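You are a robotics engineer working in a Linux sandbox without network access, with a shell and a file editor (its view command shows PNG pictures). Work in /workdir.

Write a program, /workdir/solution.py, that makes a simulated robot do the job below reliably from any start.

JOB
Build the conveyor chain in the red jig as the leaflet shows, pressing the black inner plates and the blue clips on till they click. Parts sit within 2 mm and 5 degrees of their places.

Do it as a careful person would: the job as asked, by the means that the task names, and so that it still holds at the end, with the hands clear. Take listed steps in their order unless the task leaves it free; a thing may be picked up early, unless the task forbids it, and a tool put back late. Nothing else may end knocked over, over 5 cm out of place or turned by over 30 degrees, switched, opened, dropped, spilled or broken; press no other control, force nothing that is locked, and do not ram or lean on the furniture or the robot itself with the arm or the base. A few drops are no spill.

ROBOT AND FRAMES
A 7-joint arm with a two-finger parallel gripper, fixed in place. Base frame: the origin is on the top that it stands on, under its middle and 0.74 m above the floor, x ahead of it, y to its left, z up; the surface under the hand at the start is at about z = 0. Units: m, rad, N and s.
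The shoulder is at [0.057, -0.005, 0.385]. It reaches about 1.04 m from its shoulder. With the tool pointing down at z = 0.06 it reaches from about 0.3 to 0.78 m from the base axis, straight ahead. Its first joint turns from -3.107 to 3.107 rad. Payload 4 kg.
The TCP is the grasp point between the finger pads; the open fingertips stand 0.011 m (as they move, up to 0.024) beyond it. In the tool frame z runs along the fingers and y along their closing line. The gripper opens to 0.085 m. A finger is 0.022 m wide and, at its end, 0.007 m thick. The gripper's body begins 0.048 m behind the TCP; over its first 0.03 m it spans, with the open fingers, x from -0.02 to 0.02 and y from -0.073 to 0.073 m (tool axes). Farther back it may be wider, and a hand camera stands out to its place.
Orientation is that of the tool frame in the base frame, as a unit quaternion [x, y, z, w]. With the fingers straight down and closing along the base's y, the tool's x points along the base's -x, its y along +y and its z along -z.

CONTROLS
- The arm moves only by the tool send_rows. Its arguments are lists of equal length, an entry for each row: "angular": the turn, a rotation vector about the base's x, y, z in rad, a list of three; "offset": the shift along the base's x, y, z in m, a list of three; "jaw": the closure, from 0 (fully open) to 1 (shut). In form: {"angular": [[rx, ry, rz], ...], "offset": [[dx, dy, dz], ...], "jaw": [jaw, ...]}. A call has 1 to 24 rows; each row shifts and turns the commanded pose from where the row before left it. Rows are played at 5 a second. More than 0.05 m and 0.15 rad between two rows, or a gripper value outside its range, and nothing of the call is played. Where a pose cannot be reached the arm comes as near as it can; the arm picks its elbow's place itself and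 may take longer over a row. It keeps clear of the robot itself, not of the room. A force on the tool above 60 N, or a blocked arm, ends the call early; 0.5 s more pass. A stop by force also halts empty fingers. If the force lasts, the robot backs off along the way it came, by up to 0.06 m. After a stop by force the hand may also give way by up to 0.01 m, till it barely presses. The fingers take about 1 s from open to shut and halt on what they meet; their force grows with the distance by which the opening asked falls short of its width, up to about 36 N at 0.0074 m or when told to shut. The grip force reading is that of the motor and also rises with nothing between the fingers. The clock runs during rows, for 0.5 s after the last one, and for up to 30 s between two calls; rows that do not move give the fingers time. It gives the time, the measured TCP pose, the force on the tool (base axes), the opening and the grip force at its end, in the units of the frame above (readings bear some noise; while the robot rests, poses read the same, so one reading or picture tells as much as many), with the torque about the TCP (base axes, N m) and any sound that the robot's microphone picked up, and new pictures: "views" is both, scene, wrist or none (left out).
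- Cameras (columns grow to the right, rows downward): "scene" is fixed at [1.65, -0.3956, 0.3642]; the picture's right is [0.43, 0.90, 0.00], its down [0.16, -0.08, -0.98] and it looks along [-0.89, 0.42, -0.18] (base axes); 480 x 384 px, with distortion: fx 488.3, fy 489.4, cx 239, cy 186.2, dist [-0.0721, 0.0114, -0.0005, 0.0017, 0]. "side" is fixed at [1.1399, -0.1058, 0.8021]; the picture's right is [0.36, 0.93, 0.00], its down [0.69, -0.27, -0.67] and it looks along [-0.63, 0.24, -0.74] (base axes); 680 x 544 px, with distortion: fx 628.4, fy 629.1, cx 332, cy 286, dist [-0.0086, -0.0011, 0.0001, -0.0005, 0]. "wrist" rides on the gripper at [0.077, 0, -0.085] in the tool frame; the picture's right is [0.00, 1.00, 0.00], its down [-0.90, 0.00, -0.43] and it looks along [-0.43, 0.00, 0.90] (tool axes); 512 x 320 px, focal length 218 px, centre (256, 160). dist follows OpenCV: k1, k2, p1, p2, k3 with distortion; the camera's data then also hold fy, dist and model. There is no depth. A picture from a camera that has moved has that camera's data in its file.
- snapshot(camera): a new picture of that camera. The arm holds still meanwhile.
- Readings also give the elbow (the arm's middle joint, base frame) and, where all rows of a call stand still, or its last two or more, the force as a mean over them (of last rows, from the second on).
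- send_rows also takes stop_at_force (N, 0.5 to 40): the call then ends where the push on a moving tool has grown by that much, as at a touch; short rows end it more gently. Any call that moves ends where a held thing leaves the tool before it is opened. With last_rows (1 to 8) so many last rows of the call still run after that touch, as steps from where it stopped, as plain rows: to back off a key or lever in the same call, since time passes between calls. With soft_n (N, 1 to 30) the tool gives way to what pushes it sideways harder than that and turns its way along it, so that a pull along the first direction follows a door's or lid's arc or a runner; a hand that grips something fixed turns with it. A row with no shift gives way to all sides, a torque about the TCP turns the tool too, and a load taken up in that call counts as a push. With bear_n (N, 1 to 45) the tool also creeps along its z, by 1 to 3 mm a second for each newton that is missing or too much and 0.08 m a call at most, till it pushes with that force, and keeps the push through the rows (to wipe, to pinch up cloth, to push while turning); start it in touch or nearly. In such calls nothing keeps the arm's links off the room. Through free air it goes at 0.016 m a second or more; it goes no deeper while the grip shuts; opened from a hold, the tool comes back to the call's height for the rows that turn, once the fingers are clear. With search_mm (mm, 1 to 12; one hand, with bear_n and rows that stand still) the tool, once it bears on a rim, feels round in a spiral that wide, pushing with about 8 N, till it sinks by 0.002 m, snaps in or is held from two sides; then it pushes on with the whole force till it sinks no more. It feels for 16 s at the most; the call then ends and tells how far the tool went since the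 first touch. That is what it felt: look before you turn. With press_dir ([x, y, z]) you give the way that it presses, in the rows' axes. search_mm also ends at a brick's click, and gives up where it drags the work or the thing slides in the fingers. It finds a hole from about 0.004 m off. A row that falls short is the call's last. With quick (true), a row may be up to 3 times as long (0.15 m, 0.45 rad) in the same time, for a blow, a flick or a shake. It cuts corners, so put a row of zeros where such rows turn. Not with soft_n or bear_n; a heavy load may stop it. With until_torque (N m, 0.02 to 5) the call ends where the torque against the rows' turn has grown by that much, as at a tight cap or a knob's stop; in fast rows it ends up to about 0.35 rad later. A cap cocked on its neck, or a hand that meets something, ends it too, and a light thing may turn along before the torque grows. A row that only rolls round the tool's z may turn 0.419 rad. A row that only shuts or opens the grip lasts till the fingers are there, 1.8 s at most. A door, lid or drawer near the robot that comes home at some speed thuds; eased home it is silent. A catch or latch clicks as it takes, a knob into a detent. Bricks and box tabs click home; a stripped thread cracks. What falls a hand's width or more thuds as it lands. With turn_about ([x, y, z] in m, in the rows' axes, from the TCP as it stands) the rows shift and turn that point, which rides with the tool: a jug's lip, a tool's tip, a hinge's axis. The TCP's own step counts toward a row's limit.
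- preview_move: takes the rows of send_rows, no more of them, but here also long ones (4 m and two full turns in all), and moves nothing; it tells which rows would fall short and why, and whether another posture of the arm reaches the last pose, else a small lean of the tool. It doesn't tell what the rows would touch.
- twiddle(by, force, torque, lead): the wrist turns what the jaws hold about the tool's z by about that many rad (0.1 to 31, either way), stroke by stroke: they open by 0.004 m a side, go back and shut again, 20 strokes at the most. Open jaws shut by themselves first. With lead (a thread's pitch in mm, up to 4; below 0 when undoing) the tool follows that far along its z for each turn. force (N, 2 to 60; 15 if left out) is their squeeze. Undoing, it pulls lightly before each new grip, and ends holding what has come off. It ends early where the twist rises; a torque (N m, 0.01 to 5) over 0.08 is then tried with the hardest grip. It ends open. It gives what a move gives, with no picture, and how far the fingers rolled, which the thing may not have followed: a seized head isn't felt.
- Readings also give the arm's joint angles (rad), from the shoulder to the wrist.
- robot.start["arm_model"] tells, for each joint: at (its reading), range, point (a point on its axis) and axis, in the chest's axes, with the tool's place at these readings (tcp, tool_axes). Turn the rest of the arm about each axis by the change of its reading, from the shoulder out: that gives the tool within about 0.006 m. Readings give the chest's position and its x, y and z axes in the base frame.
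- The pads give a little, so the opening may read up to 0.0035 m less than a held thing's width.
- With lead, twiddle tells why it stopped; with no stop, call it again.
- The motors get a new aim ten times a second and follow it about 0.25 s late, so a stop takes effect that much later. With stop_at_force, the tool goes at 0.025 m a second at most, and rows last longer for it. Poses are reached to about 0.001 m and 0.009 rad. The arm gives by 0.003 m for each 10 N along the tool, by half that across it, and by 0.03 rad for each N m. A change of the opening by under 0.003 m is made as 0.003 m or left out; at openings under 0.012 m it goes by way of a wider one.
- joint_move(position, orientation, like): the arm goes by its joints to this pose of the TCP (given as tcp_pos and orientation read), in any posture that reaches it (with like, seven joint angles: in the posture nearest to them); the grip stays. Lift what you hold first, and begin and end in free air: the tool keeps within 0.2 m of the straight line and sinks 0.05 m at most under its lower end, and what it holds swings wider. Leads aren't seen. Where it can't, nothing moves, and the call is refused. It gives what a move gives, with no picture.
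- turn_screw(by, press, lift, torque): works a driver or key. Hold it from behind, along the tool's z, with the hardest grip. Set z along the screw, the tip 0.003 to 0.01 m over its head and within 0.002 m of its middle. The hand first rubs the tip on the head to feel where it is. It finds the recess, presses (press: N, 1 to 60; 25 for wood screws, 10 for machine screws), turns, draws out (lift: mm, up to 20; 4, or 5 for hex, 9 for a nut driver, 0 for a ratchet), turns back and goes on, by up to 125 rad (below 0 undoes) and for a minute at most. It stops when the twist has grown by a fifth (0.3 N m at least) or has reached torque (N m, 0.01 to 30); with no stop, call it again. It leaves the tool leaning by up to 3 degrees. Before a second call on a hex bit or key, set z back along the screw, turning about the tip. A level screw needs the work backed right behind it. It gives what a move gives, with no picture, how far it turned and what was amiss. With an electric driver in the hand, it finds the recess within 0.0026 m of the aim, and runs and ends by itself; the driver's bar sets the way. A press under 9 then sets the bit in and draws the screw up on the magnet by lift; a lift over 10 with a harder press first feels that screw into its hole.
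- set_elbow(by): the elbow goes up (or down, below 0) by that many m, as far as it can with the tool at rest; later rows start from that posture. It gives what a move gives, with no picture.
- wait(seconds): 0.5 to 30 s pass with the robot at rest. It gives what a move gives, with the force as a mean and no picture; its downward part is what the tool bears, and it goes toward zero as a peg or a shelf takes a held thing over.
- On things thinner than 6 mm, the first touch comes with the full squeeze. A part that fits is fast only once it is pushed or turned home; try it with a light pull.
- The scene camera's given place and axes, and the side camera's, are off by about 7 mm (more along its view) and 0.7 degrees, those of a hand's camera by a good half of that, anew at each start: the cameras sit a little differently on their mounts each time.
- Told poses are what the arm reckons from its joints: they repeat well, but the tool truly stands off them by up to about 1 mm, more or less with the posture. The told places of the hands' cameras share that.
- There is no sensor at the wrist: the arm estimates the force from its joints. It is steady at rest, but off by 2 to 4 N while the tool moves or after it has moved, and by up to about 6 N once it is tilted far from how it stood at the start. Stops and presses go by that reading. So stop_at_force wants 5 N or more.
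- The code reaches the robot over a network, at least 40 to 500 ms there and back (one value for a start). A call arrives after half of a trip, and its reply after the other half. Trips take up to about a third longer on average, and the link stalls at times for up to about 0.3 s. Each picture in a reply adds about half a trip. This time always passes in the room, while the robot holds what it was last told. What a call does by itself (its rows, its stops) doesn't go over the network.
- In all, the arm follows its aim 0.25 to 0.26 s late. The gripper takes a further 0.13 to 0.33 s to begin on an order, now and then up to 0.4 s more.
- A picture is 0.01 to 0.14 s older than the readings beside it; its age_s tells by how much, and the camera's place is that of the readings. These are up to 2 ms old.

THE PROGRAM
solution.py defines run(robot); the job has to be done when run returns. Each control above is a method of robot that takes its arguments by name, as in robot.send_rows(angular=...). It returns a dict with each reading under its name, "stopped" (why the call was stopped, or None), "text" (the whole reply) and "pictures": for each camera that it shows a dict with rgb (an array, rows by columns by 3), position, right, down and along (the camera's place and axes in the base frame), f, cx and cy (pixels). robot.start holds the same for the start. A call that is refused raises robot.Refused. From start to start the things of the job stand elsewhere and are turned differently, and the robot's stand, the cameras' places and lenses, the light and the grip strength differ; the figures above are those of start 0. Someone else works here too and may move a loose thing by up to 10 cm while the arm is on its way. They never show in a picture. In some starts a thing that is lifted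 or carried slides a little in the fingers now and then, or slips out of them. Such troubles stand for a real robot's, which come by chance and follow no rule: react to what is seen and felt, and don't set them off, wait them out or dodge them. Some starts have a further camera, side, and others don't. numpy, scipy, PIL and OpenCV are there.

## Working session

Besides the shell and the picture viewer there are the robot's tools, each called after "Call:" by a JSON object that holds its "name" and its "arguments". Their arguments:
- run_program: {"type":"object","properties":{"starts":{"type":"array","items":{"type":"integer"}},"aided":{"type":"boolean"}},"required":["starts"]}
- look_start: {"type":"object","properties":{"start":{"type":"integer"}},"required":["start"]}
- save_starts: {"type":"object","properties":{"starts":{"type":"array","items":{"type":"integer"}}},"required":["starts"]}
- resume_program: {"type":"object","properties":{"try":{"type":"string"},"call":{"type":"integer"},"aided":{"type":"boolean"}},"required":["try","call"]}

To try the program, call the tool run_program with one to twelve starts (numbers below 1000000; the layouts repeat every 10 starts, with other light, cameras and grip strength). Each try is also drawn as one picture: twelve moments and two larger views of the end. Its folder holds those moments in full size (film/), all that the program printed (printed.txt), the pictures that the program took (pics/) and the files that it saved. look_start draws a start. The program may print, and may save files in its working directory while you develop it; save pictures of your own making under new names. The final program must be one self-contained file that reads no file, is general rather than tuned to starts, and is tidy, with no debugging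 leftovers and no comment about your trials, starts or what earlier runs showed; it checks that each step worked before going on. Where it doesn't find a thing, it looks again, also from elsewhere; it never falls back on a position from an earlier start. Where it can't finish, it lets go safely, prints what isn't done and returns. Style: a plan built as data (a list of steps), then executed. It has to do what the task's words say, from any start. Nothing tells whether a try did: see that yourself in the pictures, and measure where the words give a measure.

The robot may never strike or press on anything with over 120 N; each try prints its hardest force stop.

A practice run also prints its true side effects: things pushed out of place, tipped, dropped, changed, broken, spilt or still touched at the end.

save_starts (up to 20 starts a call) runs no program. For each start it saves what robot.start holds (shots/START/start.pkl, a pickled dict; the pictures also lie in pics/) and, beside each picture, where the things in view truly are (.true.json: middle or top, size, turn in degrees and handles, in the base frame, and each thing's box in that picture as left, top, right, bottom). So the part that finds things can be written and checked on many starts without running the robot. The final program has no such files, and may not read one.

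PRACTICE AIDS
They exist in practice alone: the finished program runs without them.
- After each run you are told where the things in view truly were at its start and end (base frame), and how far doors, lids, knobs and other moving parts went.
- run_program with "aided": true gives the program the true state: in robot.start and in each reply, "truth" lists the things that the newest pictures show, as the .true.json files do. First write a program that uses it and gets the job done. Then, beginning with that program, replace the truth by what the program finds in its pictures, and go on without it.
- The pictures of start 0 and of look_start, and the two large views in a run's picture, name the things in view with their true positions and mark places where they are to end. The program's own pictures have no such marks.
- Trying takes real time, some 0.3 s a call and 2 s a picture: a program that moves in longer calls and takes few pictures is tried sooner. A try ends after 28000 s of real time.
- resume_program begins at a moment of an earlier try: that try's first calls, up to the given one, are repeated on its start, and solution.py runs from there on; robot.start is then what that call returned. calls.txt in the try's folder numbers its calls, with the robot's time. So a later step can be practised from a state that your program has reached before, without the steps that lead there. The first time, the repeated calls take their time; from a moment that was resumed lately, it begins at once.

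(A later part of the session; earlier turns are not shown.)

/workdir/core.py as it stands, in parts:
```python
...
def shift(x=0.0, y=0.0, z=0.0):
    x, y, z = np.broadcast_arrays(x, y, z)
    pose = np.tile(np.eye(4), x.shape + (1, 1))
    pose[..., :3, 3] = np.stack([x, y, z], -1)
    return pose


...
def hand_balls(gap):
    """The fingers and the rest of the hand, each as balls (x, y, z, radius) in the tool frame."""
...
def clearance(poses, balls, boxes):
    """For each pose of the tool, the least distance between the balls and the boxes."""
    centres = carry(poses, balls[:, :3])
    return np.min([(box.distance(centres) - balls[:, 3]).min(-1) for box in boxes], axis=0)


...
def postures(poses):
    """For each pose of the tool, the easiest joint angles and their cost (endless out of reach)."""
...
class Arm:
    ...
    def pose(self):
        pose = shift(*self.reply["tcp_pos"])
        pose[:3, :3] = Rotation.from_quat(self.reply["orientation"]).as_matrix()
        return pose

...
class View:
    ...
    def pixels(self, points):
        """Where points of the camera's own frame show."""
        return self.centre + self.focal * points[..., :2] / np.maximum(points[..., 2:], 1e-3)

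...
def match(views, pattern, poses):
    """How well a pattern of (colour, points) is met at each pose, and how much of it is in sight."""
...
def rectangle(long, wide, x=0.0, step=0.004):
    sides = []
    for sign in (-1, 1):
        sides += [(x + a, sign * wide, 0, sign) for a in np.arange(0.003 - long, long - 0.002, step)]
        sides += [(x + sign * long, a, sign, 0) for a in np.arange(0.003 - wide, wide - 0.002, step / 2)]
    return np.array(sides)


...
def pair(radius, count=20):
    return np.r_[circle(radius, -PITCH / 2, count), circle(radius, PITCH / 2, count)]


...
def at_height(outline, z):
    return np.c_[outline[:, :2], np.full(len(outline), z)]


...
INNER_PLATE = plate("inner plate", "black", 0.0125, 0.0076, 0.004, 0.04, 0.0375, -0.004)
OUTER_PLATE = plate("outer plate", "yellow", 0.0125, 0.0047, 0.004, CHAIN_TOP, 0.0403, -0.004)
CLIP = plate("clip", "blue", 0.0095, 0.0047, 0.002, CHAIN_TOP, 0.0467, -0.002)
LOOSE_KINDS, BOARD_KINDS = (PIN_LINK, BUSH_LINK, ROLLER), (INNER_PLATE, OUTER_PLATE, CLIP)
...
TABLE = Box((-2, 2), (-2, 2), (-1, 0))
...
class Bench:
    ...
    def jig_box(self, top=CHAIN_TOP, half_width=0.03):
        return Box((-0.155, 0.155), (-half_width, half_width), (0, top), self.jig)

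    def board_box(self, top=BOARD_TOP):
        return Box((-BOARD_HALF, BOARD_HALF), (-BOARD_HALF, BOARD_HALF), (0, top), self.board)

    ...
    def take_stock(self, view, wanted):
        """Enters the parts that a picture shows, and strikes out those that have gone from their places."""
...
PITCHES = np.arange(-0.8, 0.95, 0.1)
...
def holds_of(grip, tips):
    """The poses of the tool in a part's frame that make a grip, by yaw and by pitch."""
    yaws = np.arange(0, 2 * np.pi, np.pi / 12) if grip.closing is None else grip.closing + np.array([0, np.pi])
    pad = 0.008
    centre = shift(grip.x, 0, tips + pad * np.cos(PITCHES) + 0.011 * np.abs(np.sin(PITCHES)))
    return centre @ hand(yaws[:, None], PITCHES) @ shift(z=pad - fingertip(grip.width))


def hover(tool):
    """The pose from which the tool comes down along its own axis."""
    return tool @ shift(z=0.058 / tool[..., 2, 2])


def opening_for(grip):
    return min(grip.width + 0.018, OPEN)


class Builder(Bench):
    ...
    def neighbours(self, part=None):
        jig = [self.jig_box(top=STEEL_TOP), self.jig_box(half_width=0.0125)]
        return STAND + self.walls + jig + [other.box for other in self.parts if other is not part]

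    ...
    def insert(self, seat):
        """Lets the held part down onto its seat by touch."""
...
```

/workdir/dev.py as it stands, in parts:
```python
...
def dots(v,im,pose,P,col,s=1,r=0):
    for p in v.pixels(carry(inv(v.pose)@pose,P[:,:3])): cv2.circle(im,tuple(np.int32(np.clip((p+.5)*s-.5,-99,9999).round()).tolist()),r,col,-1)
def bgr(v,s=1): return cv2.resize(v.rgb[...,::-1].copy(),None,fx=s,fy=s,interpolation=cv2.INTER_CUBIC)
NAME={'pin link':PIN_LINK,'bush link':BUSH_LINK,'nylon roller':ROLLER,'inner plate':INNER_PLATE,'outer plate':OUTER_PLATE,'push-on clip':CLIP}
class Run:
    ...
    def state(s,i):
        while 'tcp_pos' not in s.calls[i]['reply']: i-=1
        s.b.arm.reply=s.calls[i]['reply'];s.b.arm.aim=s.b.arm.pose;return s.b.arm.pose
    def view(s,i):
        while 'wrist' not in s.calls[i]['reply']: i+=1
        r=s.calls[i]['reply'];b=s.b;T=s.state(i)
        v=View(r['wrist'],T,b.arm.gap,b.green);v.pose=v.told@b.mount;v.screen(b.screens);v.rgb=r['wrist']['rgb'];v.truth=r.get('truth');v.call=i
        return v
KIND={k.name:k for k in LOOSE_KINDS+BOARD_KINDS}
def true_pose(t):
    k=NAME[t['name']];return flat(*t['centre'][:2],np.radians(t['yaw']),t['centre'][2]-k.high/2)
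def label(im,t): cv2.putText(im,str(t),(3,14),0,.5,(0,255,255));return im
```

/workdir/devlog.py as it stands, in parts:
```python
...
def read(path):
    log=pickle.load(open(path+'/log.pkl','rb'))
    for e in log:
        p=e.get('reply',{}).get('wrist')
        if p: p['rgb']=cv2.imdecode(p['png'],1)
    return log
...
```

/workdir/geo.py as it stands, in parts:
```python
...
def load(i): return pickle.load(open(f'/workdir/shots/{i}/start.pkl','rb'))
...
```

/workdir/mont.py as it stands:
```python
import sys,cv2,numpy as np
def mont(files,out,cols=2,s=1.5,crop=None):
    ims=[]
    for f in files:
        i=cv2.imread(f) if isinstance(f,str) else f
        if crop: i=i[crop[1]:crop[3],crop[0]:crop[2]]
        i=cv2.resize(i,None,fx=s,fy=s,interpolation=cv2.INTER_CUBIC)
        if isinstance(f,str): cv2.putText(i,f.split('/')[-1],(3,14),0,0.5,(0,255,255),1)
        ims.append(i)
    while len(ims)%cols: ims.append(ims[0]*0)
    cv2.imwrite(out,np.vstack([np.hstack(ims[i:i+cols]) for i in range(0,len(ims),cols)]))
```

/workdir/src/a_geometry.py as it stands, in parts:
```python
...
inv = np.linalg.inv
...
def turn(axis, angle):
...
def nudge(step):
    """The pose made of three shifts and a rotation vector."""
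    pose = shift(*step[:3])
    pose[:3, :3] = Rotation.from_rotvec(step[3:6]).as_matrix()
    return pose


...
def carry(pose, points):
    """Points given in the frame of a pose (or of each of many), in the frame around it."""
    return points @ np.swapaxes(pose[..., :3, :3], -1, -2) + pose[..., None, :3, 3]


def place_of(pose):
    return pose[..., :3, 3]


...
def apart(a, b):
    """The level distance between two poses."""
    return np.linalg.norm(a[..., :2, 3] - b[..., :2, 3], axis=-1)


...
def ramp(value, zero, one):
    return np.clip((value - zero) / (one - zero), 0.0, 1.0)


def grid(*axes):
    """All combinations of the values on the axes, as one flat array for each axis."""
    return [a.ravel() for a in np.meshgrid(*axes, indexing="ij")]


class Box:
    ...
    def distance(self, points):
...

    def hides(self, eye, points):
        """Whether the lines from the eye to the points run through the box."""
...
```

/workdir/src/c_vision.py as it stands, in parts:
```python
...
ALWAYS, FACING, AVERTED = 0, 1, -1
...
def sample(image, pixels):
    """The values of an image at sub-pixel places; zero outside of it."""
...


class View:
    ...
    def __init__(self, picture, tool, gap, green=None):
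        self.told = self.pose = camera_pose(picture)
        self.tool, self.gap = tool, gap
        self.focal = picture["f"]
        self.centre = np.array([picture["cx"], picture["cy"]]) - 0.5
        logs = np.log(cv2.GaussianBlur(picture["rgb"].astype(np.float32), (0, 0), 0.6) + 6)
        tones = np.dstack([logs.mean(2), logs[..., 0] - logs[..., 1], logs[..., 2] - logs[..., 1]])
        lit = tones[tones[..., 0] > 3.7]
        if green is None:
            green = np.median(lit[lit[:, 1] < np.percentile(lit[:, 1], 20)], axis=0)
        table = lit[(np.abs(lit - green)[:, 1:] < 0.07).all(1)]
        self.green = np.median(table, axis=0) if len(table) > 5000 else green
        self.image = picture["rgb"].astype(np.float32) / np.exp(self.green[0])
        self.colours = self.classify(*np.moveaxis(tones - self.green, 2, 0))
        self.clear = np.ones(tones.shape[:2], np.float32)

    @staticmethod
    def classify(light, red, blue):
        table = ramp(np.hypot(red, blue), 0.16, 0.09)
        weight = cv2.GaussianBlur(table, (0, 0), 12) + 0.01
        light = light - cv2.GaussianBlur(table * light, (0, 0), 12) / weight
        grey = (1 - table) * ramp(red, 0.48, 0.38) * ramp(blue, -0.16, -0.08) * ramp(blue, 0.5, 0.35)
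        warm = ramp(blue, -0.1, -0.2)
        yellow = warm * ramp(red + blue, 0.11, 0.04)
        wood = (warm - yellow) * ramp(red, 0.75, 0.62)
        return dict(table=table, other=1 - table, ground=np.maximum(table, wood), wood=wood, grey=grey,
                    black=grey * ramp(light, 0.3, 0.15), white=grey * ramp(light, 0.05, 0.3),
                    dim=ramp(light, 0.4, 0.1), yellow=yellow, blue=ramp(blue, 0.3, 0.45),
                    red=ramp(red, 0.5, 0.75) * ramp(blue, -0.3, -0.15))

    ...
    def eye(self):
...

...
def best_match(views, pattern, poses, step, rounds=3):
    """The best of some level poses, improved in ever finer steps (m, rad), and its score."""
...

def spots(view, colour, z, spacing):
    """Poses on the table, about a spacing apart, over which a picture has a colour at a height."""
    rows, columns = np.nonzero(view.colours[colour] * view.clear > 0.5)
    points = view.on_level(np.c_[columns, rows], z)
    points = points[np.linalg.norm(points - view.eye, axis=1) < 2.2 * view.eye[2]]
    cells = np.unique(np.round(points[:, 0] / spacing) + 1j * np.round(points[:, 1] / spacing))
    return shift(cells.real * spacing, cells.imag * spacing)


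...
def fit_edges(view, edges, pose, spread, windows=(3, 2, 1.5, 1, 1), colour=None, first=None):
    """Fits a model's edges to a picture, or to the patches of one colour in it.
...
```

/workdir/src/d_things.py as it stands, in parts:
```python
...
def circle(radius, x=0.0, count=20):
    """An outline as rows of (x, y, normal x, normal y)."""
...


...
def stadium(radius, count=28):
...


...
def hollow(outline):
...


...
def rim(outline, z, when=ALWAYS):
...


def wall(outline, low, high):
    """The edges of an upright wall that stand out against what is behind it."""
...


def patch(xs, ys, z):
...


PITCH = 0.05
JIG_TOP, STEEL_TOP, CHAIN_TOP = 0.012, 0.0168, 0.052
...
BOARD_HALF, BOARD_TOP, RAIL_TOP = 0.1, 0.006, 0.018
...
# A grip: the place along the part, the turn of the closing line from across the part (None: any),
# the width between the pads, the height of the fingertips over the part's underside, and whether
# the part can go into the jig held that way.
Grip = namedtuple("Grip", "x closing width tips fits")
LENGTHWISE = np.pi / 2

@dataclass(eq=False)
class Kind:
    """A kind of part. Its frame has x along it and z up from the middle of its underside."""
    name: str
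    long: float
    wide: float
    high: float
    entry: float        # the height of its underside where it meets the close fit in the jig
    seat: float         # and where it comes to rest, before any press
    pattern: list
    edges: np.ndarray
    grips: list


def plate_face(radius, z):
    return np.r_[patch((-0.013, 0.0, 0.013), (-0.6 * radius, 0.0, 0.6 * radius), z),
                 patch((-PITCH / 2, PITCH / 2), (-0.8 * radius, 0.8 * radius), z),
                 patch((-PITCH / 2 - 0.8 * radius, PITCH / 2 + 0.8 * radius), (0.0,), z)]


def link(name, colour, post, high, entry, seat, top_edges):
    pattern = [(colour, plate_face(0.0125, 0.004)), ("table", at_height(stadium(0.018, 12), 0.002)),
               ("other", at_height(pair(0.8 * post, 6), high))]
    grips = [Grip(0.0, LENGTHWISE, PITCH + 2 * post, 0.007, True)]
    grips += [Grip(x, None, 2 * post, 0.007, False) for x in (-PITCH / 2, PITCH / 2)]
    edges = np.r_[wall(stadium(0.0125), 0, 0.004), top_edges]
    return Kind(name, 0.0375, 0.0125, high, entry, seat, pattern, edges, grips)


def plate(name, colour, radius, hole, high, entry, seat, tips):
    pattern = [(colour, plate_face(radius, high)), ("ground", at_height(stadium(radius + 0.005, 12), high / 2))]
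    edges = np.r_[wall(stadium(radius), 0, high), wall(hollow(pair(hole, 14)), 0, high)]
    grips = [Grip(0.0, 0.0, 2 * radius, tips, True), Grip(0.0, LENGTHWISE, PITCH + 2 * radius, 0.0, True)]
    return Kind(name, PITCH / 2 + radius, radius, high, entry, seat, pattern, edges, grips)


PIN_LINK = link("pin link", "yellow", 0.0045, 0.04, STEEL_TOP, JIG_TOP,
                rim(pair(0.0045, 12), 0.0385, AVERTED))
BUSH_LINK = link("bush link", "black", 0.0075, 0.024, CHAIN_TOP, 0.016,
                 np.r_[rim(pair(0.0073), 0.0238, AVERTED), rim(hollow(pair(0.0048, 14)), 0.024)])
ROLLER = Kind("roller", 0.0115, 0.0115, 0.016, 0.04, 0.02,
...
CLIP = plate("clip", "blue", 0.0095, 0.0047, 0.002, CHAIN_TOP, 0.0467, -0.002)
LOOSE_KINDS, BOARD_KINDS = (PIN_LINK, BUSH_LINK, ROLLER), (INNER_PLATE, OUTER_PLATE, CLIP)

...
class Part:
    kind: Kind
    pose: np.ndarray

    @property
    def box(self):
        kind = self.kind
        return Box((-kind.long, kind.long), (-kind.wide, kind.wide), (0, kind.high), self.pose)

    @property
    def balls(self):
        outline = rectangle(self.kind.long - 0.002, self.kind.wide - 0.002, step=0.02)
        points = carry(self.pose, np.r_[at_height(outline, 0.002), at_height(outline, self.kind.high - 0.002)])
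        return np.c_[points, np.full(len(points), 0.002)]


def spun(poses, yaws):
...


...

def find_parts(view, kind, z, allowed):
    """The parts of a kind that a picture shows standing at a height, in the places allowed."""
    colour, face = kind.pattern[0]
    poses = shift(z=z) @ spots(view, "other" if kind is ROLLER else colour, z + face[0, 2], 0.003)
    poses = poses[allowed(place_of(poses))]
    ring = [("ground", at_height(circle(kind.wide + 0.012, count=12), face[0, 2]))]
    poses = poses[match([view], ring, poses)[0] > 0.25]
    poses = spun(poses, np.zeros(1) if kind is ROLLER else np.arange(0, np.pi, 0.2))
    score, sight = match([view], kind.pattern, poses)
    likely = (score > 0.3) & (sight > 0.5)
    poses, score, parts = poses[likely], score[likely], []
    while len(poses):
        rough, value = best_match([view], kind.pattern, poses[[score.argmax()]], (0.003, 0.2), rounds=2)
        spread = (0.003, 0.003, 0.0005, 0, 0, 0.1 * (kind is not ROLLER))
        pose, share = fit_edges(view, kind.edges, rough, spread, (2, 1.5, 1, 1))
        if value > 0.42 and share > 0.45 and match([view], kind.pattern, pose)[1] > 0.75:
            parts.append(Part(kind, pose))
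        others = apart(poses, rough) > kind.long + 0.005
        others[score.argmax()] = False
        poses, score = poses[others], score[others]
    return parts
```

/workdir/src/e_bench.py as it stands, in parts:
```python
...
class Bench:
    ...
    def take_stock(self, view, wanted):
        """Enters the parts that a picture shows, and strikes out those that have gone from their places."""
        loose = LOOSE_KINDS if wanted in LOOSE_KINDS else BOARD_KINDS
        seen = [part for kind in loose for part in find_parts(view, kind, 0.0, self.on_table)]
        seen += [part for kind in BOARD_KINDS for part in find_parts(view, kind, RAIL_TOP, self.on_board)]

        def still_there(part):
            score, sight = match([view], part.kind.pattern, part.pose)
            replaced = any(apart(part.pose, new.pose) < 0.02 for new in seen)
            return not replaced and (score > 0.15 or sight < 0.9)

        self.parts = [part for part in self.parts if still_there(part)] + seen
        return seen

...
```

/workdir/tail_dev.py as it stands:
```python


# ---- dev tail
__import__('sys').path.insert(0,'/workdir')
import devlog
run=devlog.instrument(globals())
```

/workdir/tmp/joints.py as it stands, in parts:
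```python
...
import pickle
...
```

View /workdir/tmp/a.png

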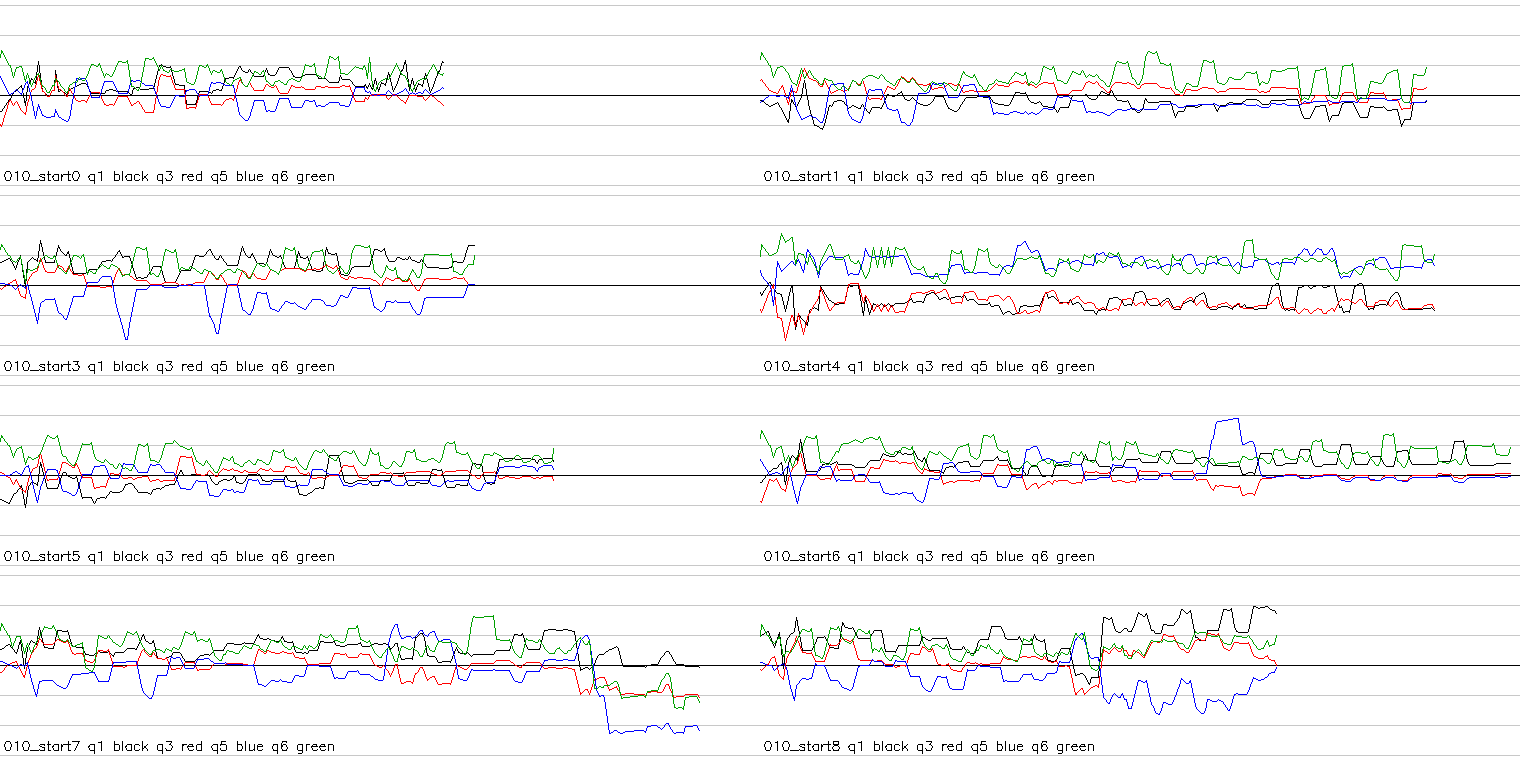

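```bash
cd /workdir && OMP_NUM_THREADS=1 python3 - <<'E'
import sys;sys.path.insert(0,'/workdir')
from dev import *
import core
for d,k,xy,yaw in (('runs/010_start3',INNER_PLATE,(.128,.225),-13),('runs/010_start3',OUTER_PLATE,(.025,.25),-13),('runs/010_start8',OUTER_PLATE,(-.004,.234),-2),('runs/010_start8',INNER_PLATE,(.101,.23),-2),('runs/010_start8',CLIP,(-.003,.289),-2)):
    R=Run(d);b=R.b;R.state(20);part=min([p for p in b.parts if p.kind is k],key=lambda p:np.linalg.norm(p.pose[:2,3]-xy))
    print(d,k.name,part.pose[:3,3],len(b.parts))
    for gi,grip in enumerate(k.grips):
        holds=holds_of(grip,grip.tips if gi==0 else -.004);tools=part.pose@holds;above=hover(tools)
        track=np.stack([tools,(2*tools+above)/3,(tools+2*above)/3,above,shift(z=.012)@tools]);f,bo=hand_balls(opening_for(grip))
        boxes=b.neighbours(part)+[b.board_box()]
        room=np.minimum(clearance(track,f,boxes),clearance(track,bo,boxes+[TABLE])).min(0);c=np.maximum(postures(tools)[1],postures(above)[1])
        for y in (0,1): print('  g',gi,y,' '.join('%.1f:%d/%.1f'%(p,r*1000,cc) for p,r,cc in zip(PITCHES,room[y],c[y]) if r>0 and np.isfinite(cc)))
# rail length
R=Run('runs/010_start8');v=R.view(252);im=bgr(v,4)
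p=[p for p in R.b.parts if p.kind is INNER_PLATE];p=min(p,key=lambda p:p.pose[1,3]).pose
dots(v,im,p,at_height(rectangle(.036,.007,step=.002),0),(255,0,255),4,1);dots(v,im,p,at_height(pair(.002),0.007),(255,255,0),4,1)
cv2.imwrite('tmp/a.png',im[200:750,700:2048])
E
```

```text
runs/010_start3 inner plate [0.128 0.226 0.018] 18
  g 0 0 0.6:1/0.8 0.7:3/0.9 0.8:4/1.1
  g 0 1 -0.6:1/0.4
  g 1 0 0.1:3/2.6 0.2:10/1.4 0.3:12/1.2 0.4:12/1.5 0.5:12/1.9 0.6:12/2.2 0.7:12/2.5 0.8:12/2.7 0.9:12/2.9
  g 1 1 -0.7:10/0.0 -0.6:12/0.0 -0.5:12/0.0 -0.4:11/0.0 -0.3:5/0.1 -0.2:1/0.8
runs/010_start3 outer plate [0.024 0.249 0.018] 18
  g 0 0 
  g 0 1 
  g 1 0 0.4:2/1.0 0.5:12/1.3 0.6:12/1.6 0.7:12/1.9 0.8:12/2.1 0.9:11/2.3
  g 1 1 -0.7:10/0.0 -0.6:12/0.0 -0.5:12/0.0 -0.4:12/0.1 -0.3:12/0.1 -0.2:6/0.7
runs/010_start8 outer plate [-0.005  0.234  0.018] 18
  g 0 0 
  g 0 1 
  g 1 0 -0.7:10/0.1 -0.6:12/0.1 -0.5:12/0.1 -0.4:9/0.2
  g 1 1 0.6:0/1.7 0.7:12/1.9 0.8:12/2.2 0.9:11/2.4
runs/010_start8 inner plate [0.101 0.231 0.018] 18
  g 0 0 
  g 0 1 
  g 1 0 -0.7:10/0.0 -0.6:12/0.0 -0.5:12/0.0 -0.4:12/0.0 -0.3:6/0.1 -0.2:1/0.9
  g 1 1 0.1:3/2.7 0.2:10/1.5 0.3:12/1.3 0.4:12/1.6 0.5:12/2.0 0.6:12/2.3 0.7:12/2.5 0.8:12/2.7 0.9:11/2.9
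runs/010_start8 clip [-0.003  0.29   0.018] 18
  g 0 0 -0.8:1/0.1 -0.7:1/0.3 -0.6:1/0.5 -0.5:1/0.9 -0.4:2/1.2 -0.3:3/1.5 -0.2:4/1.5 -0.1:4/1.8 -0.0:4/1.6 0.1:5/1.2 0.2:5/1.0 0.3:5/0.9 0.4:4/2.0
  g 0 1 -0.4:4/1.7 -0.3:5/0.9 -0.2:5/0.9 -0.1:5/1.1 -0.0:4/1.5 0.1:4/1.7 0.2:4/1.6 0.3:3/1.5 0.4:2/1.3 0.5:1/1.0 0.6:1/0.7 0.7:1/0.6 0.8:1/0.7 0.9:0/0.8
  g 1 0 -0.8:3/0.2 -0.7:13/0.2 -0.6:14/0.2 -0.5:14/0.1 -0.4:14/0.2 -0.3:14/0.2 -0.2:14/0.2 -0.1:13/0.6 -0.0:13/1.5
  g 1 1 0.2:7/0.8 0.3:14/1.1 0.4:14/1.4 0.5:14/1.8 0.6:14/2.0 0.7:13/2.3 0.8:13/2.5 0.9:13/2.8
```

View /workdir/tmp/a.png

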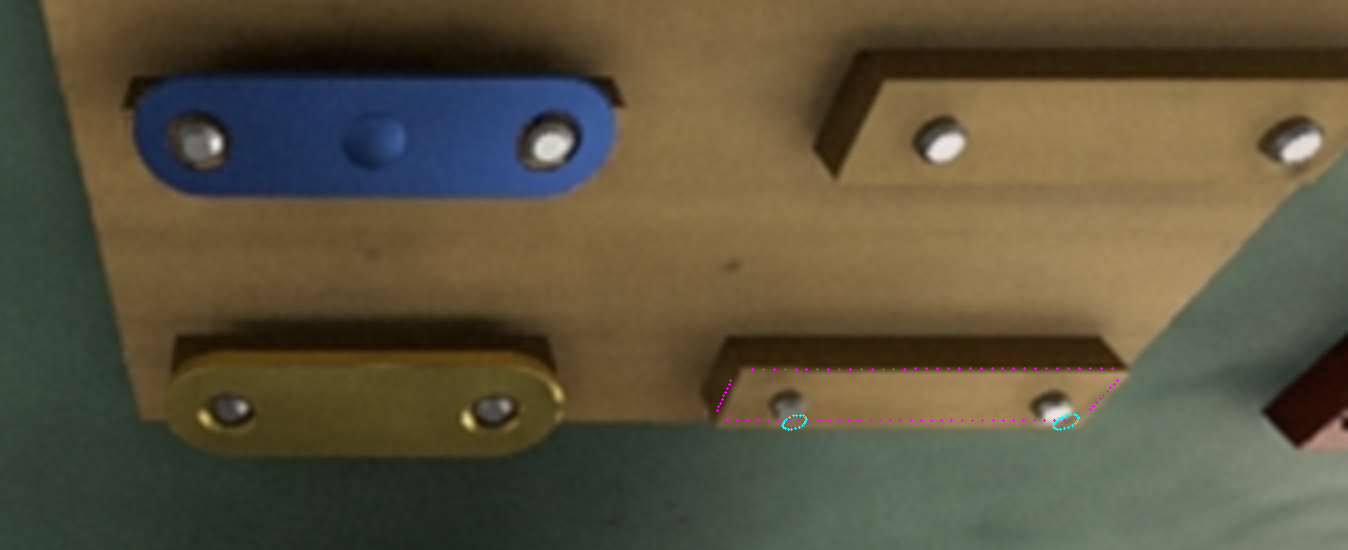

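```bash
cd /workdir && cat > tmp/mkset.py <<'E'
# collects survey/hover/search pictures of logged runs, with true part poses
import sys;sys.path.insert(0,'/workdir')
from dev import *
import pickle,os
for d in sum([glob.glob(a) for a in sys.argv[1:]],[]):
    R=Run(d);skip={n['call'] for n in R.notes if n['tag'] in('inhand','placed')};sv=[n for n in R.notes if n['tag']=='survey'][0]['call']
    kinds=[(n['call'],n['kind']) for n in R.notes if n['tag']=='inhand']
    inner=[p.pose for p in R.b.parts if p.kind is INNER_PLATE];items=[]
    for i in R.pics:
        if i in skip or sv-10<i<=sv and R.calls[i-1]['reply']['tcp_pos'][2]<.2: continue
        nxt=[k for c,k in kinds if c>i];k=nxt[0] if nxt else kinds[-1][1]
        items.append((i,k))
    pickle.dump((items,inner),open(d+'/set.pkl','wb'));print(d,len(items),end='; ')
E
cat > tmp/det.py <<'E'
import sys;sys.path.insert(0,'/workdir')
from dev import *
import pickle,collections
ims=[];C=collections.Counter();tt=0;n=0
for d in sorted(sum([glob.glob(a) for a in sys.argv[1:]],[])):
    R=Run(d);b=R.b;items,inner=pickle.load(open(d+'/set.pkl','rb'))
    for i,k in items[:45]:
        v=R.view(i);b.parts=[];t0=time.time();seen=b.take_stock(v,KIND[k]);tt+=time.time()-t0;n+=1
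        T=[(NAME[t['name']],true_pose(t)) for t in v.truth if t['tilt']<5 and t['name']!='inner plate']
        def show(p,kind,tag):
            im=bgr(v,2);dots(v,im,p,kind.edges,(255,0,255),2);px=v.pixels(place_of(inv(v.pose)@p))*2;x,y=np.clip(px-110,0,(1024-220,640-220)).astype(int);ims.append(label(im[y:y+220,x:x+220].copy(),'%s %s %d %s'%(tag,d[-3:],i,kind.name[:5])))
        for p in seen:
            ok=any(kk is p.kind and apart(q,p.pose)<.008 for kk,q in T+[(INNER_PLATE,q) for q in inner]);C[p.kind.name,'hit' if ok else 'false']+=1
            if not ok: show(p.pose,p.kind,'F')
        for kk,q in T:
            if b.jig_box().distance(place_of(q))<.001 or (kk in LOOSE_KINDS)>(KIND[k] in LOOSE_KINDS): continue
            ray=place_of(q)-v.eye
            if match([v],kk.pattern,q)[1]>.85 and -ray[2]/np.linalg.norm(ray)>.7 and not any(p.kind is kk and apart(q,p.pose)<.008 for p in seen): C[kk.name,'miss']+=1;show(q,kk,'M')
print(sorted(C.items()),'%.2f s/view'%(tt/n))
if ims: mont(ims[:35],'tmp/a.png',7,1)
E
export OMP_NUM_THREADS=1; python3 tmp/mkset.py 'runs/010*' && python3 tmp/det.py 'runs/010*'
```

```text
runs/010_start5 25; runs/010_start7 27; runs/010_start6 27; runs/010_start4 39; runs/010_start2 52; runs/010_start3 18; runs/010_start0 41; runs/010_start9 35; runs/010_start8 23; runs/010_start1 24; [(('bush link', 'hit'), 211), (('clip', 'false'), 4), (('clip', 'hit'), 109), (('inner plate', 'false'), 5), (('inner plate', 'hit'), 148), (('outer plate', 'false'), 10), (('outer plate', 'hit'), 95), (('outer plate', 'miss'), 1), (('pin link', 'false'), 1), (('pin link', 'hit'), 77), (('pin link', 'miss'), 11), (('roller', 'false'), 2), (('roller', 'hit'), 381)] 0.07 s/view
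```

View /workdir/tmp/a.png

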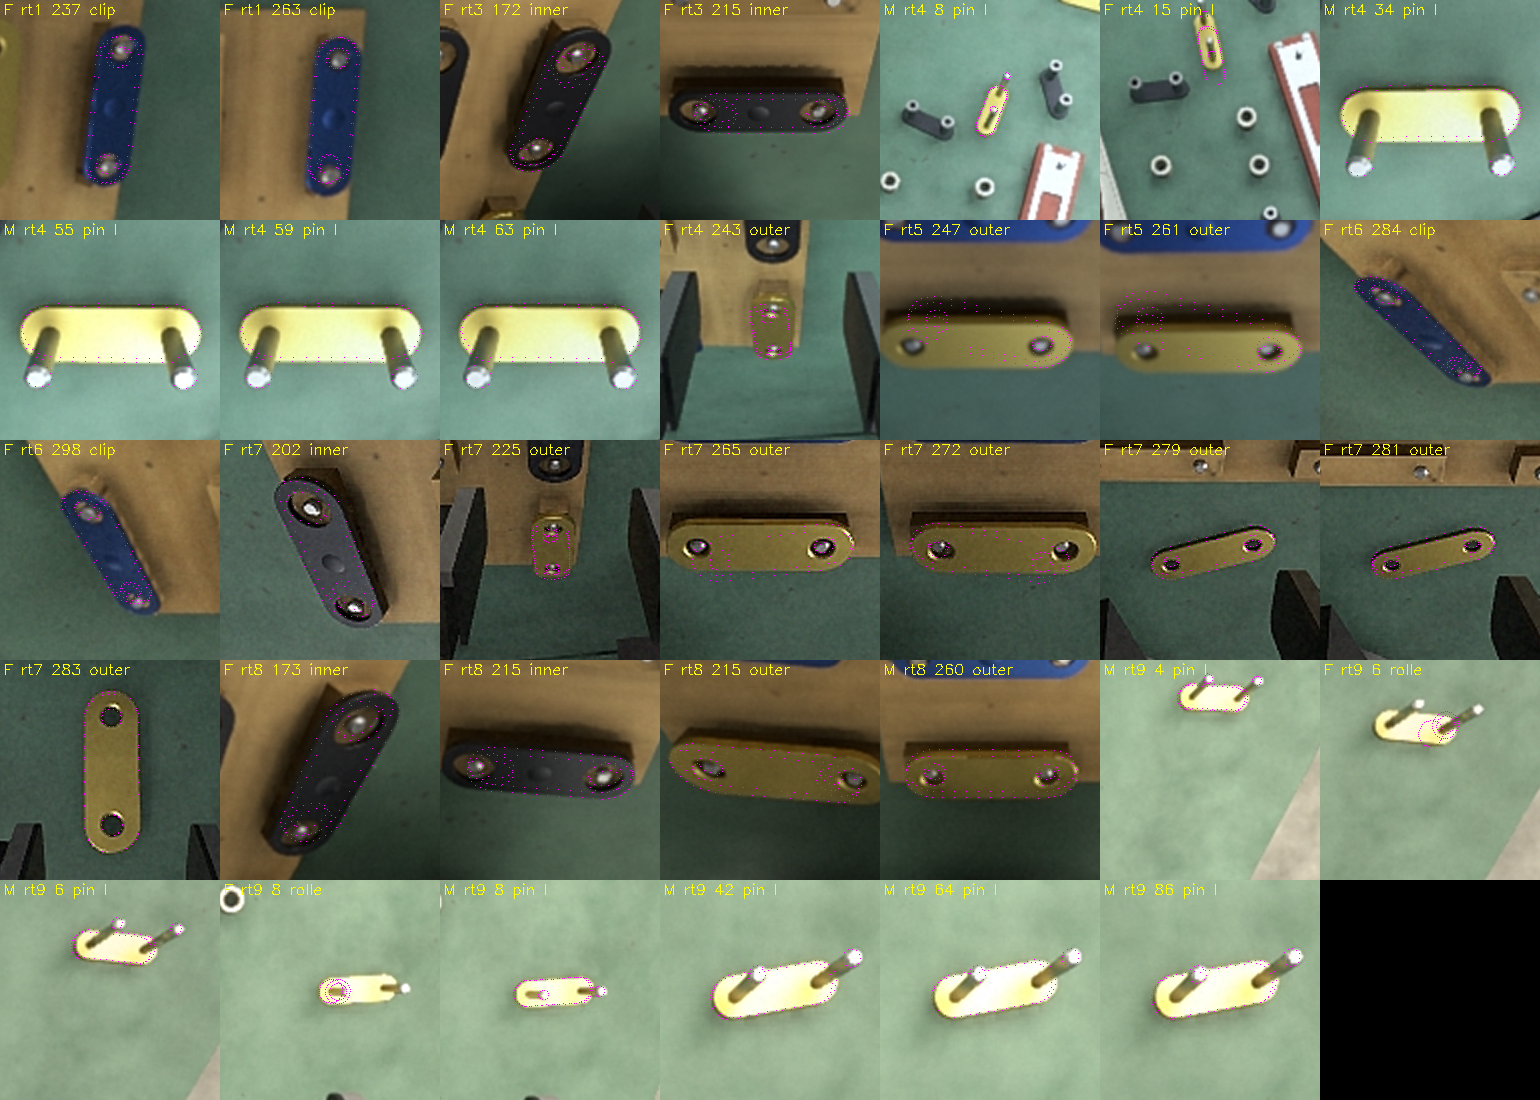

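```bash
cd /workdir
python3 - <<'E'
p='src/c_vision.py';s=open(p).read()
s=s.replace('''        logs = np.log(cv2.GaussianBlur(picture["rgb"].astype(np.float32), (0, 0), 0.6) + 6)
''','''        smooth = cv2.GaussianBlur(picture["rgb"].astype(np.float32), (0, 0), 0.6)
        logs = np.log(smooth + 6)
''')
s=s.replace('''self.classify(*np.moveaxis(tones - self.green, 2, 0))''','''self.classify(*np.moveaxis(tones - self.green, 2, 0), ramp(smooth[..., 1], 225, 245))''')
s=s.replace('def classify(light, red, blue):','def classify(light, red, blue, glare):')
s=s.replace('''yellow=yellow, blue''','''yellow=np.maximum(yellow, glare), blue''')
s=s.replace('''def spots(view''','''def likeness(views, skin, hull, poses):
    """How well a body explains the pictures at each pose, whichever way up that has it.

    skin has, for each colour, rows of a point and its normal (zero: shows from all sides). Just
    outside of the hull's points, the first colour is expected to end.
    """
    found, seen, around = 0.0, 0.0, 0.0
    directions = circle(1.0, count=16)[:, :2]
    for view in views:
        frames = np.float32(inv(view.pose) @ poses)
        distance = np.linalg.norm(place_of(frames), axis=1, keepdims=True)
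        to_eye = -np.einsum("nij,ni->nj", frames[:, :3, :3], place_of(frames)) / distance
        for colour, rows in skin:
            pixels = view.pixels(carry(frames, np.float32(rows[:, :3])))
            facing = np.where(rows[:, 3:].any(1), ramp(to_eye @ rows[:, 3:].T, 0.1, 0.6), 1.0)
            weight = facing * sample(view.clear, pixels)
            found = found + (weight * sample(view.colours[colour], pixels)).sum(1)
            seen = seen + (0.9 * weight + 0.1 * facing).sum(1)
        pixels = view.pixels(carry(frames, np.float32(hull)))
        pixels = np.take_along_axis(pixels, (pixels @ directions.T).argmax(1)[..., None], 1)
        pixels = pixels + directions * 0.0015 * view.focal / distance[..., None]
        around = around + sample(view.colours[skin[0][0]] * view.clear, pixels).mean(1) / len(views)
    return (found / seen) ** 2 * (1 - around)


def climb(merit, poses, spread, rounds=12):
    """Improves the best of some poses by ever smaller random steps; gives the best and its merit."""
    random = np.random.default_rng(0)
    poses = poses[np.argsort(-merit(poses))[:40]]
    for scale in np.geomspace(1, 0.08, rounds):
        steps = random.normal(size=(50, 6)) * spread * scale
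        tries = poses[:, None] @ np.array([np.eye(4)] + [nudge(step) for step in steps])
        scores = merit(tries.reshape(-1, 4, 4)).reshape(len(poses), -1)
        poses = tries[np.arange(len(poses)), scores.argmax(1)]
    return poses[scores.max(1).argmax()], scores.max()


def spots(view''')
open(p,'w').write(s)

p='src/d_things.py';s=open(p).read()
i=s.index('@dataclass(eq=False)\nclass Kind');j=s.index('LOOSE_KINDS, BOARD_KINDS')
s=s[:i]+'''@dataclass(eq=False)
class Kind:
    """A kind of part. Its frame has x along it and z up from the middle of its underside."""
    name: str
    long: float         # half of its length and width
    wide: float
    high: float
    seat: float         # the height of its underside in the jig, before any press
    play: float         # this near its seat, it is surely on its posts
    pattern: list       # its colours from above, its colours from all sides, and its edges
    skin: list
    edges: np.ndarray
    grips: list

    def surroundings(self, colour):
        """The pattern of the part standing free on something of a colour."""
        outline = circle(0.021, count=12) if self.long == self.wide else stadium(self.wide + 0.005, 12)
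        return self.pattern + [(colour, at_height(outline, min(self.high / 2, 0.004)))]


def plate_face(radius, z):
    return np.r_[patch((-0.013, 0.0, 0.013), (-0.6 * radius, 0.0, 0.6 * radius), z),
                 patch((-PITCH / 2, PITCH / 2), (-0.8 * radius, 0.8 * radius), z),
                 patch((-PITCH / 2 - 0.8 * radius, PITCH / 2 + 0.8 * radius), (0.0,), z)]


def facing(points, normals=(0, 0, 0)):
    return np.c_[points, np.broadcast_to(normals, points.shape)]


def plate_skin(radius, z):
    return facing(np.r_[at_height(stadium(radius - 0.001, 16), z), patch((-0.012, 0.0, 0.012), (0.0,), z)])


def link(name, colour, post, high, seat, play, top_edges):
    pattern = [(colour, plate_face(0.0125, 0.004)), ("other", at_height(pair(0.8 * post, 6), high))]
    posts = np.concatenate([at_height(pair(0.7 * post, 4), z) for z in (0.6 * high, high - 0.002)])
    skin = [(colour, plate_skin(0.0125, 0.002)), ("other", facing(posts))]
    edges = np.r_[wall(stadium(0.0125), 0, 0.004), top_edges]
    grips = [Grip(0.0, LENGTHWISE, PITCH + 2 * post, 0.007, 0.0)]
    grips += [Grip(x, None, 2 * post, 0.007, 1.0) for x in (-PITCH / 2, PITCH / 2)]
    return Kind(name, 0.0375, 0.0125, high, seat, play, pattern, skin, edges, grips)


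def roller(radius, high, seat, play):
    pattern = [("white", at_height(circle(0.0095, count=10), high)), ("dim", at_height(circle(0.003, count=5), high))]
    ring, bore, side = circle(0.0097, count=12), circle(0.004, count=6), circle(radius - 0.0007, count=14)
    ends = ((0.0, (0, 0, -1)), (high, (0, 0, 1)))
    skin = [("white", np.concatenate([facing(at_height(ring, z), normal) for z, normal in ends])),
            ("dim", np.concatenate([facing(at_height(bore, z), normal) for z, normal in ends])),
            ("grey", np.concatenate([facing(at_height(side, z), at_height(side[:, 2:], 0)) for z in (0.001, high - 0.001)]))]
    edges = np.r_[wall(circle(radius, count=36), 0, high), rim(hollow(circle(0.0078, count=28)), high)]
    return Kind("roller", radius, radius, high, seat, play, pattern, skin, edges, [Grip(0.0, None, 2 * radius, 0.003, 0.0)])


def plate(name, colour, radius, hole, high, seat, play):
    edges = np.r_[wall(stadium(radius), 0, high), wall(hollow(pair(hole, 14)), 0, high)]
    grips = [Grip(0.0, 0.0, 2 * radius, -high, 0.0), Grip(0.0, LENGTHWISE, PITCH + 2 * radius, -0.0045, 8.0)]
    return Kind(name, PITCH / 2 + radius, radius, high, seat, play, [(colour, plate_face(radius, high))],
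                [(colour, plate_skin(radius, high / 2))], edges, grips)


PIN_LINK = link("pin link", "yellow", 0.0045, 0.04, JIG_TOP, 0.002, rim(pair(0.0045, 12), 0.0385, AVERTED))
BUSH_LINK = link("bush link", "black", 0.0075, 0.024, 0.016, 0.008,
                 np.r_[rim(pair(0.0073), 0.0238, AVERTED), rim(hollow(pair(0.0048, 14)), 0.024)])
ROLLER = roller(0.0115, 0.016, 0.02, 0.008)
INNER_PLATE = plate("inner plate", "black", 0.0125, 0.0076, 0.004, 0.0375, 0.0016)
OUTER_PLATE = plate("outer plate", "yellow", 0.0125, 0.0047, 0.004, 0.0403, 0.006)
CLIP = plate("clip", "blue", 0.0095, 0.0047, 0.002, 0.0467, 0.0016)
'''+s[j:]
s=s.replace('''# the width between the pads, the height of the fingertips over the part's underside, and whether
# the part can go into the jig held that way.
Grip = namedtuple("Grip", "x closing width tips fits")''','''# the width between the pads, the height of the fingertips over the part's underside, and a cost.
Grip = namedtuple("Grip", "x closing width tips cost")''')
s=s.replace('''    @property
    def box(self):''','''    @property
    def centre(self):
        return place_of(self.pose @ shift(z=self.kind.high / 2))

    @property
    def box(self):''')
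i=s.index('def find_parts')
s=s[:i]+'''def find_parts(view, kind, z, ground, allowed):
    """The parts of a kind that a picture shows standing at a height, each with its merit."""
    pattern = kind.surroundings(ground)
    colour, face = pattern[0]
    poses = shift(z=z) @ spots(view, "other" if kind is ROLLER else colour, z + face[0, 2], 0.003)
    poses = poses[allowed(place_of(poses))]
    ring = [(ground, at_height(circle(kind.wide + 0.012, count=12), face[0, 2]))]
    poses = poses[match([view], ring, poses)[0] > 0.25]
    poses = spun(poses, np.zeros(1) if kind is ROLLER else np.arange(0, np.pi, 0.2))
    score, sight = match([view], pattern, poses)
    likely = (score > 0.3) & (sight > 0.5)
    poses, score, found = poses[likely], score[likely], []
    while len(poses):
        rough, value = best_match([view], pattern, poses[[score.argmax()]], (0.003, 0.2), rounds=2)
        spread = (0.003, 0.003, 0.0005, 0, 0, 0.1 * (kind is not ROLLER))
        pose, share = fit_edges(view, kind.edges, rough, spread, (2, 1.5, 1, 1))
        if value > 0.42 and share > 0.45 and match([view], pattern, pose)[1] > 0.75:
            found.append((value * share * np.sqrt(kind.long), Part(kind, pose)))
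        others = apart(poses, rough) > kind.long + 0.005
        others[score.argmax()] = False
        poses, score = poses[others], score[others]
    return found


def find_fallen(views, kind, place, taken):
    """A part that lies anyhow near a place, clear of the boxes that other things take up; or None."""
    span = np.arange(-0.12, 0.121, 0.004)
    points = np.stack(grid(place[0] + span, place[1] + span, np.arange(0.002, 0.06, 0.004)), 1)
    poses = shift(*points[np.min([box.distance(points) for box in taken], axis=0) > 0].T)
    score, sight = match(views, [(kind.skin[0][0], np.zeros((1, 3)))], poses)
    poses = poses[(score > 0.6) & (sight > 0)]
    if not len(poses):
        return None
    poses = np.resize(np.random.default_rng(0).permutation(poses), (30000, 4, 4))
    poses[:, :3, :3] = Rotation.random(len(poses), 0).as_matrix()
    middle = shift(z=-kind.skin[0][1][:, 2].mean())

    def merit(poses):
        free = np.min([box.distance(place_of(poses)) for box in taken], axis=0) > 0
        return likeness(views, kind.skin, kind.edges[::2, :3], poses @ middle) * free

    pose, score = climb(merit, poses, np.array([0.004] * 3 + [0.3] * 3))
    if pose[2, 2] < 0 and kind not in (PIN_LINK, BUSH_LINK):
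        pose = pose @ turn("x", np.pi)
    if kind is ROLLER:
        pose = pose @ turn("z", np.arctan2(pose[2, 1], pose[2, 0]))
    return Part(kind, pose @ middle), score


'''
open(p,'w').write(s)

p='src/e_bench.py';s=open(p).read()
i=s.index("        loose = LOOSE_KINDS if");j=s.index("        def still_there")
s=s[:i]+'''        loose = LOOSE_KINDS if wanted in LOOSE_KINDS else BOARD_KINDS
        found = [f for kind in loose for f in find_parts(view, kind, 0.0, "table", self.on_table)]
        found += [f for kind in BOARD_KINDS for f in find_parts(view, kind, RAIL_TOP, "ground", self.on_board)]
        seen = []
        for _, part in sorted(found, key=lambda f: -f[0]):
            if not any(other.box.hides(view.eye, view.eye + 2 * (part.centre - view.eye)) for other in seen):
                seen.append(part)

'''+s[j:]
s=s.replace('''match([view], part.kind.pattern, part.pose)''','''match([view], part.kind.surroundings("ground"), part.pose)''')
open(p,'w').write(s)
E
sed -i 's/kk.pattern,q)/kk.surroundings("ground"),q)/' tmp/det.py
./build.sh tail_dev.py; OMP_NUM_THREADS=1 python3 tmp/det.py 'runs/010*'
```

```text
[(('bush link', 'hit'), 211), (('clip', 'hit'), 109), (('inner plate', 'hit'), 148), (('outer plate', 'false'), 4), (('outer plate', 'hit'), 95), (('outer plate', 'miss'), 1), (('pin link', 'false'), 2), (('pin link', 'hit'), 88), (('pin link', 'miss'), 1), (('roller', 'hit'), 380)] 0.07 s/view
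```

View /workdir/tmp/a.png

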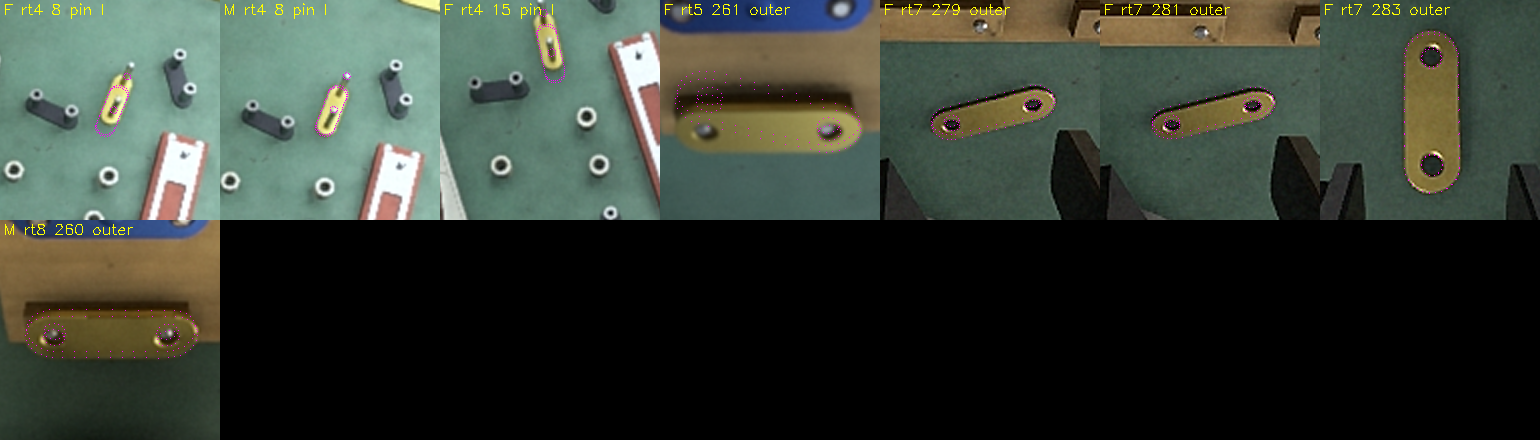

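```bash
cd /workdir
OMP_NUM_THREADS=1 python3 - <<'E'
import sys;sys.path.insert(0,'/workdir')
from dev import *
ims=[]
for d,calls,k,at in (('runs/010_start0',(184,186,188),ROLLER,(.625,.23)),('runs/010_start0',(29,31),PIN_LINK,(.41,.05)),('runs/010_start7',(279,281),OUTER_PLATE,(.15,.24)),('runs/010_start8',(260,262),OUTER_PLATE,(0,.23))):
    R=Run(d);V=[R.view(c) for c in calls];b=R.b
    taken=[b.jig_box(top=.02),b.jig_box(top=.04,half_width=.0125)]
    t0=time.time();r=find_fallen(V,k,at,taken);p,s=r
    print(d,k.name,'score %.2f'%s,p.centre.round(4),'tilt %.0f'%np.degrees(np.arccos(p.pose[2,2])),'%.1fs'%(time.time()-t0),[(t['centre'],t['tilt']) for t in V[0].truth if NAME[t['name']] is k and np.linalg.norm(t['centre']-p.centre)<.03])
    for v in V[:2]:
        im=bgr(v,3);dots(v,im,p.pose,k.edges,(255,0,255),3,1);px=v.pixels(place_of(inv(v.pose)@p.pose))*3;x,y=np.clip(px-170,0,(1536-340,960-340)).astype(int);ims.append(im[y:y+340,x:x+340])
mont(ims,'tmp/a.png',4,1)
E
```

```text
runs/010_start0 roller score 0.93 [0.619 0.25  0.011] tilt 87 1.4s [([0.618, 0.251, 0.011], 90)]
runs/010_start0 pin link score 0.85 [0.414 0.047 0.017] tilt 20 0.7s [([0.412, 0.053, 0.02], 0)]
runs/010_start7 outer plate score 0.96 [0.161 0.177 0.022] tilt 45 1.1s [([0.16, 0.161, 0.002], 180)]
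runs/010_start8 outer plate score 0.93 [-0.002  0.24   0.011] tilt 52 0.7s [([-0.002, 0.232, 0.02], 0)]
```

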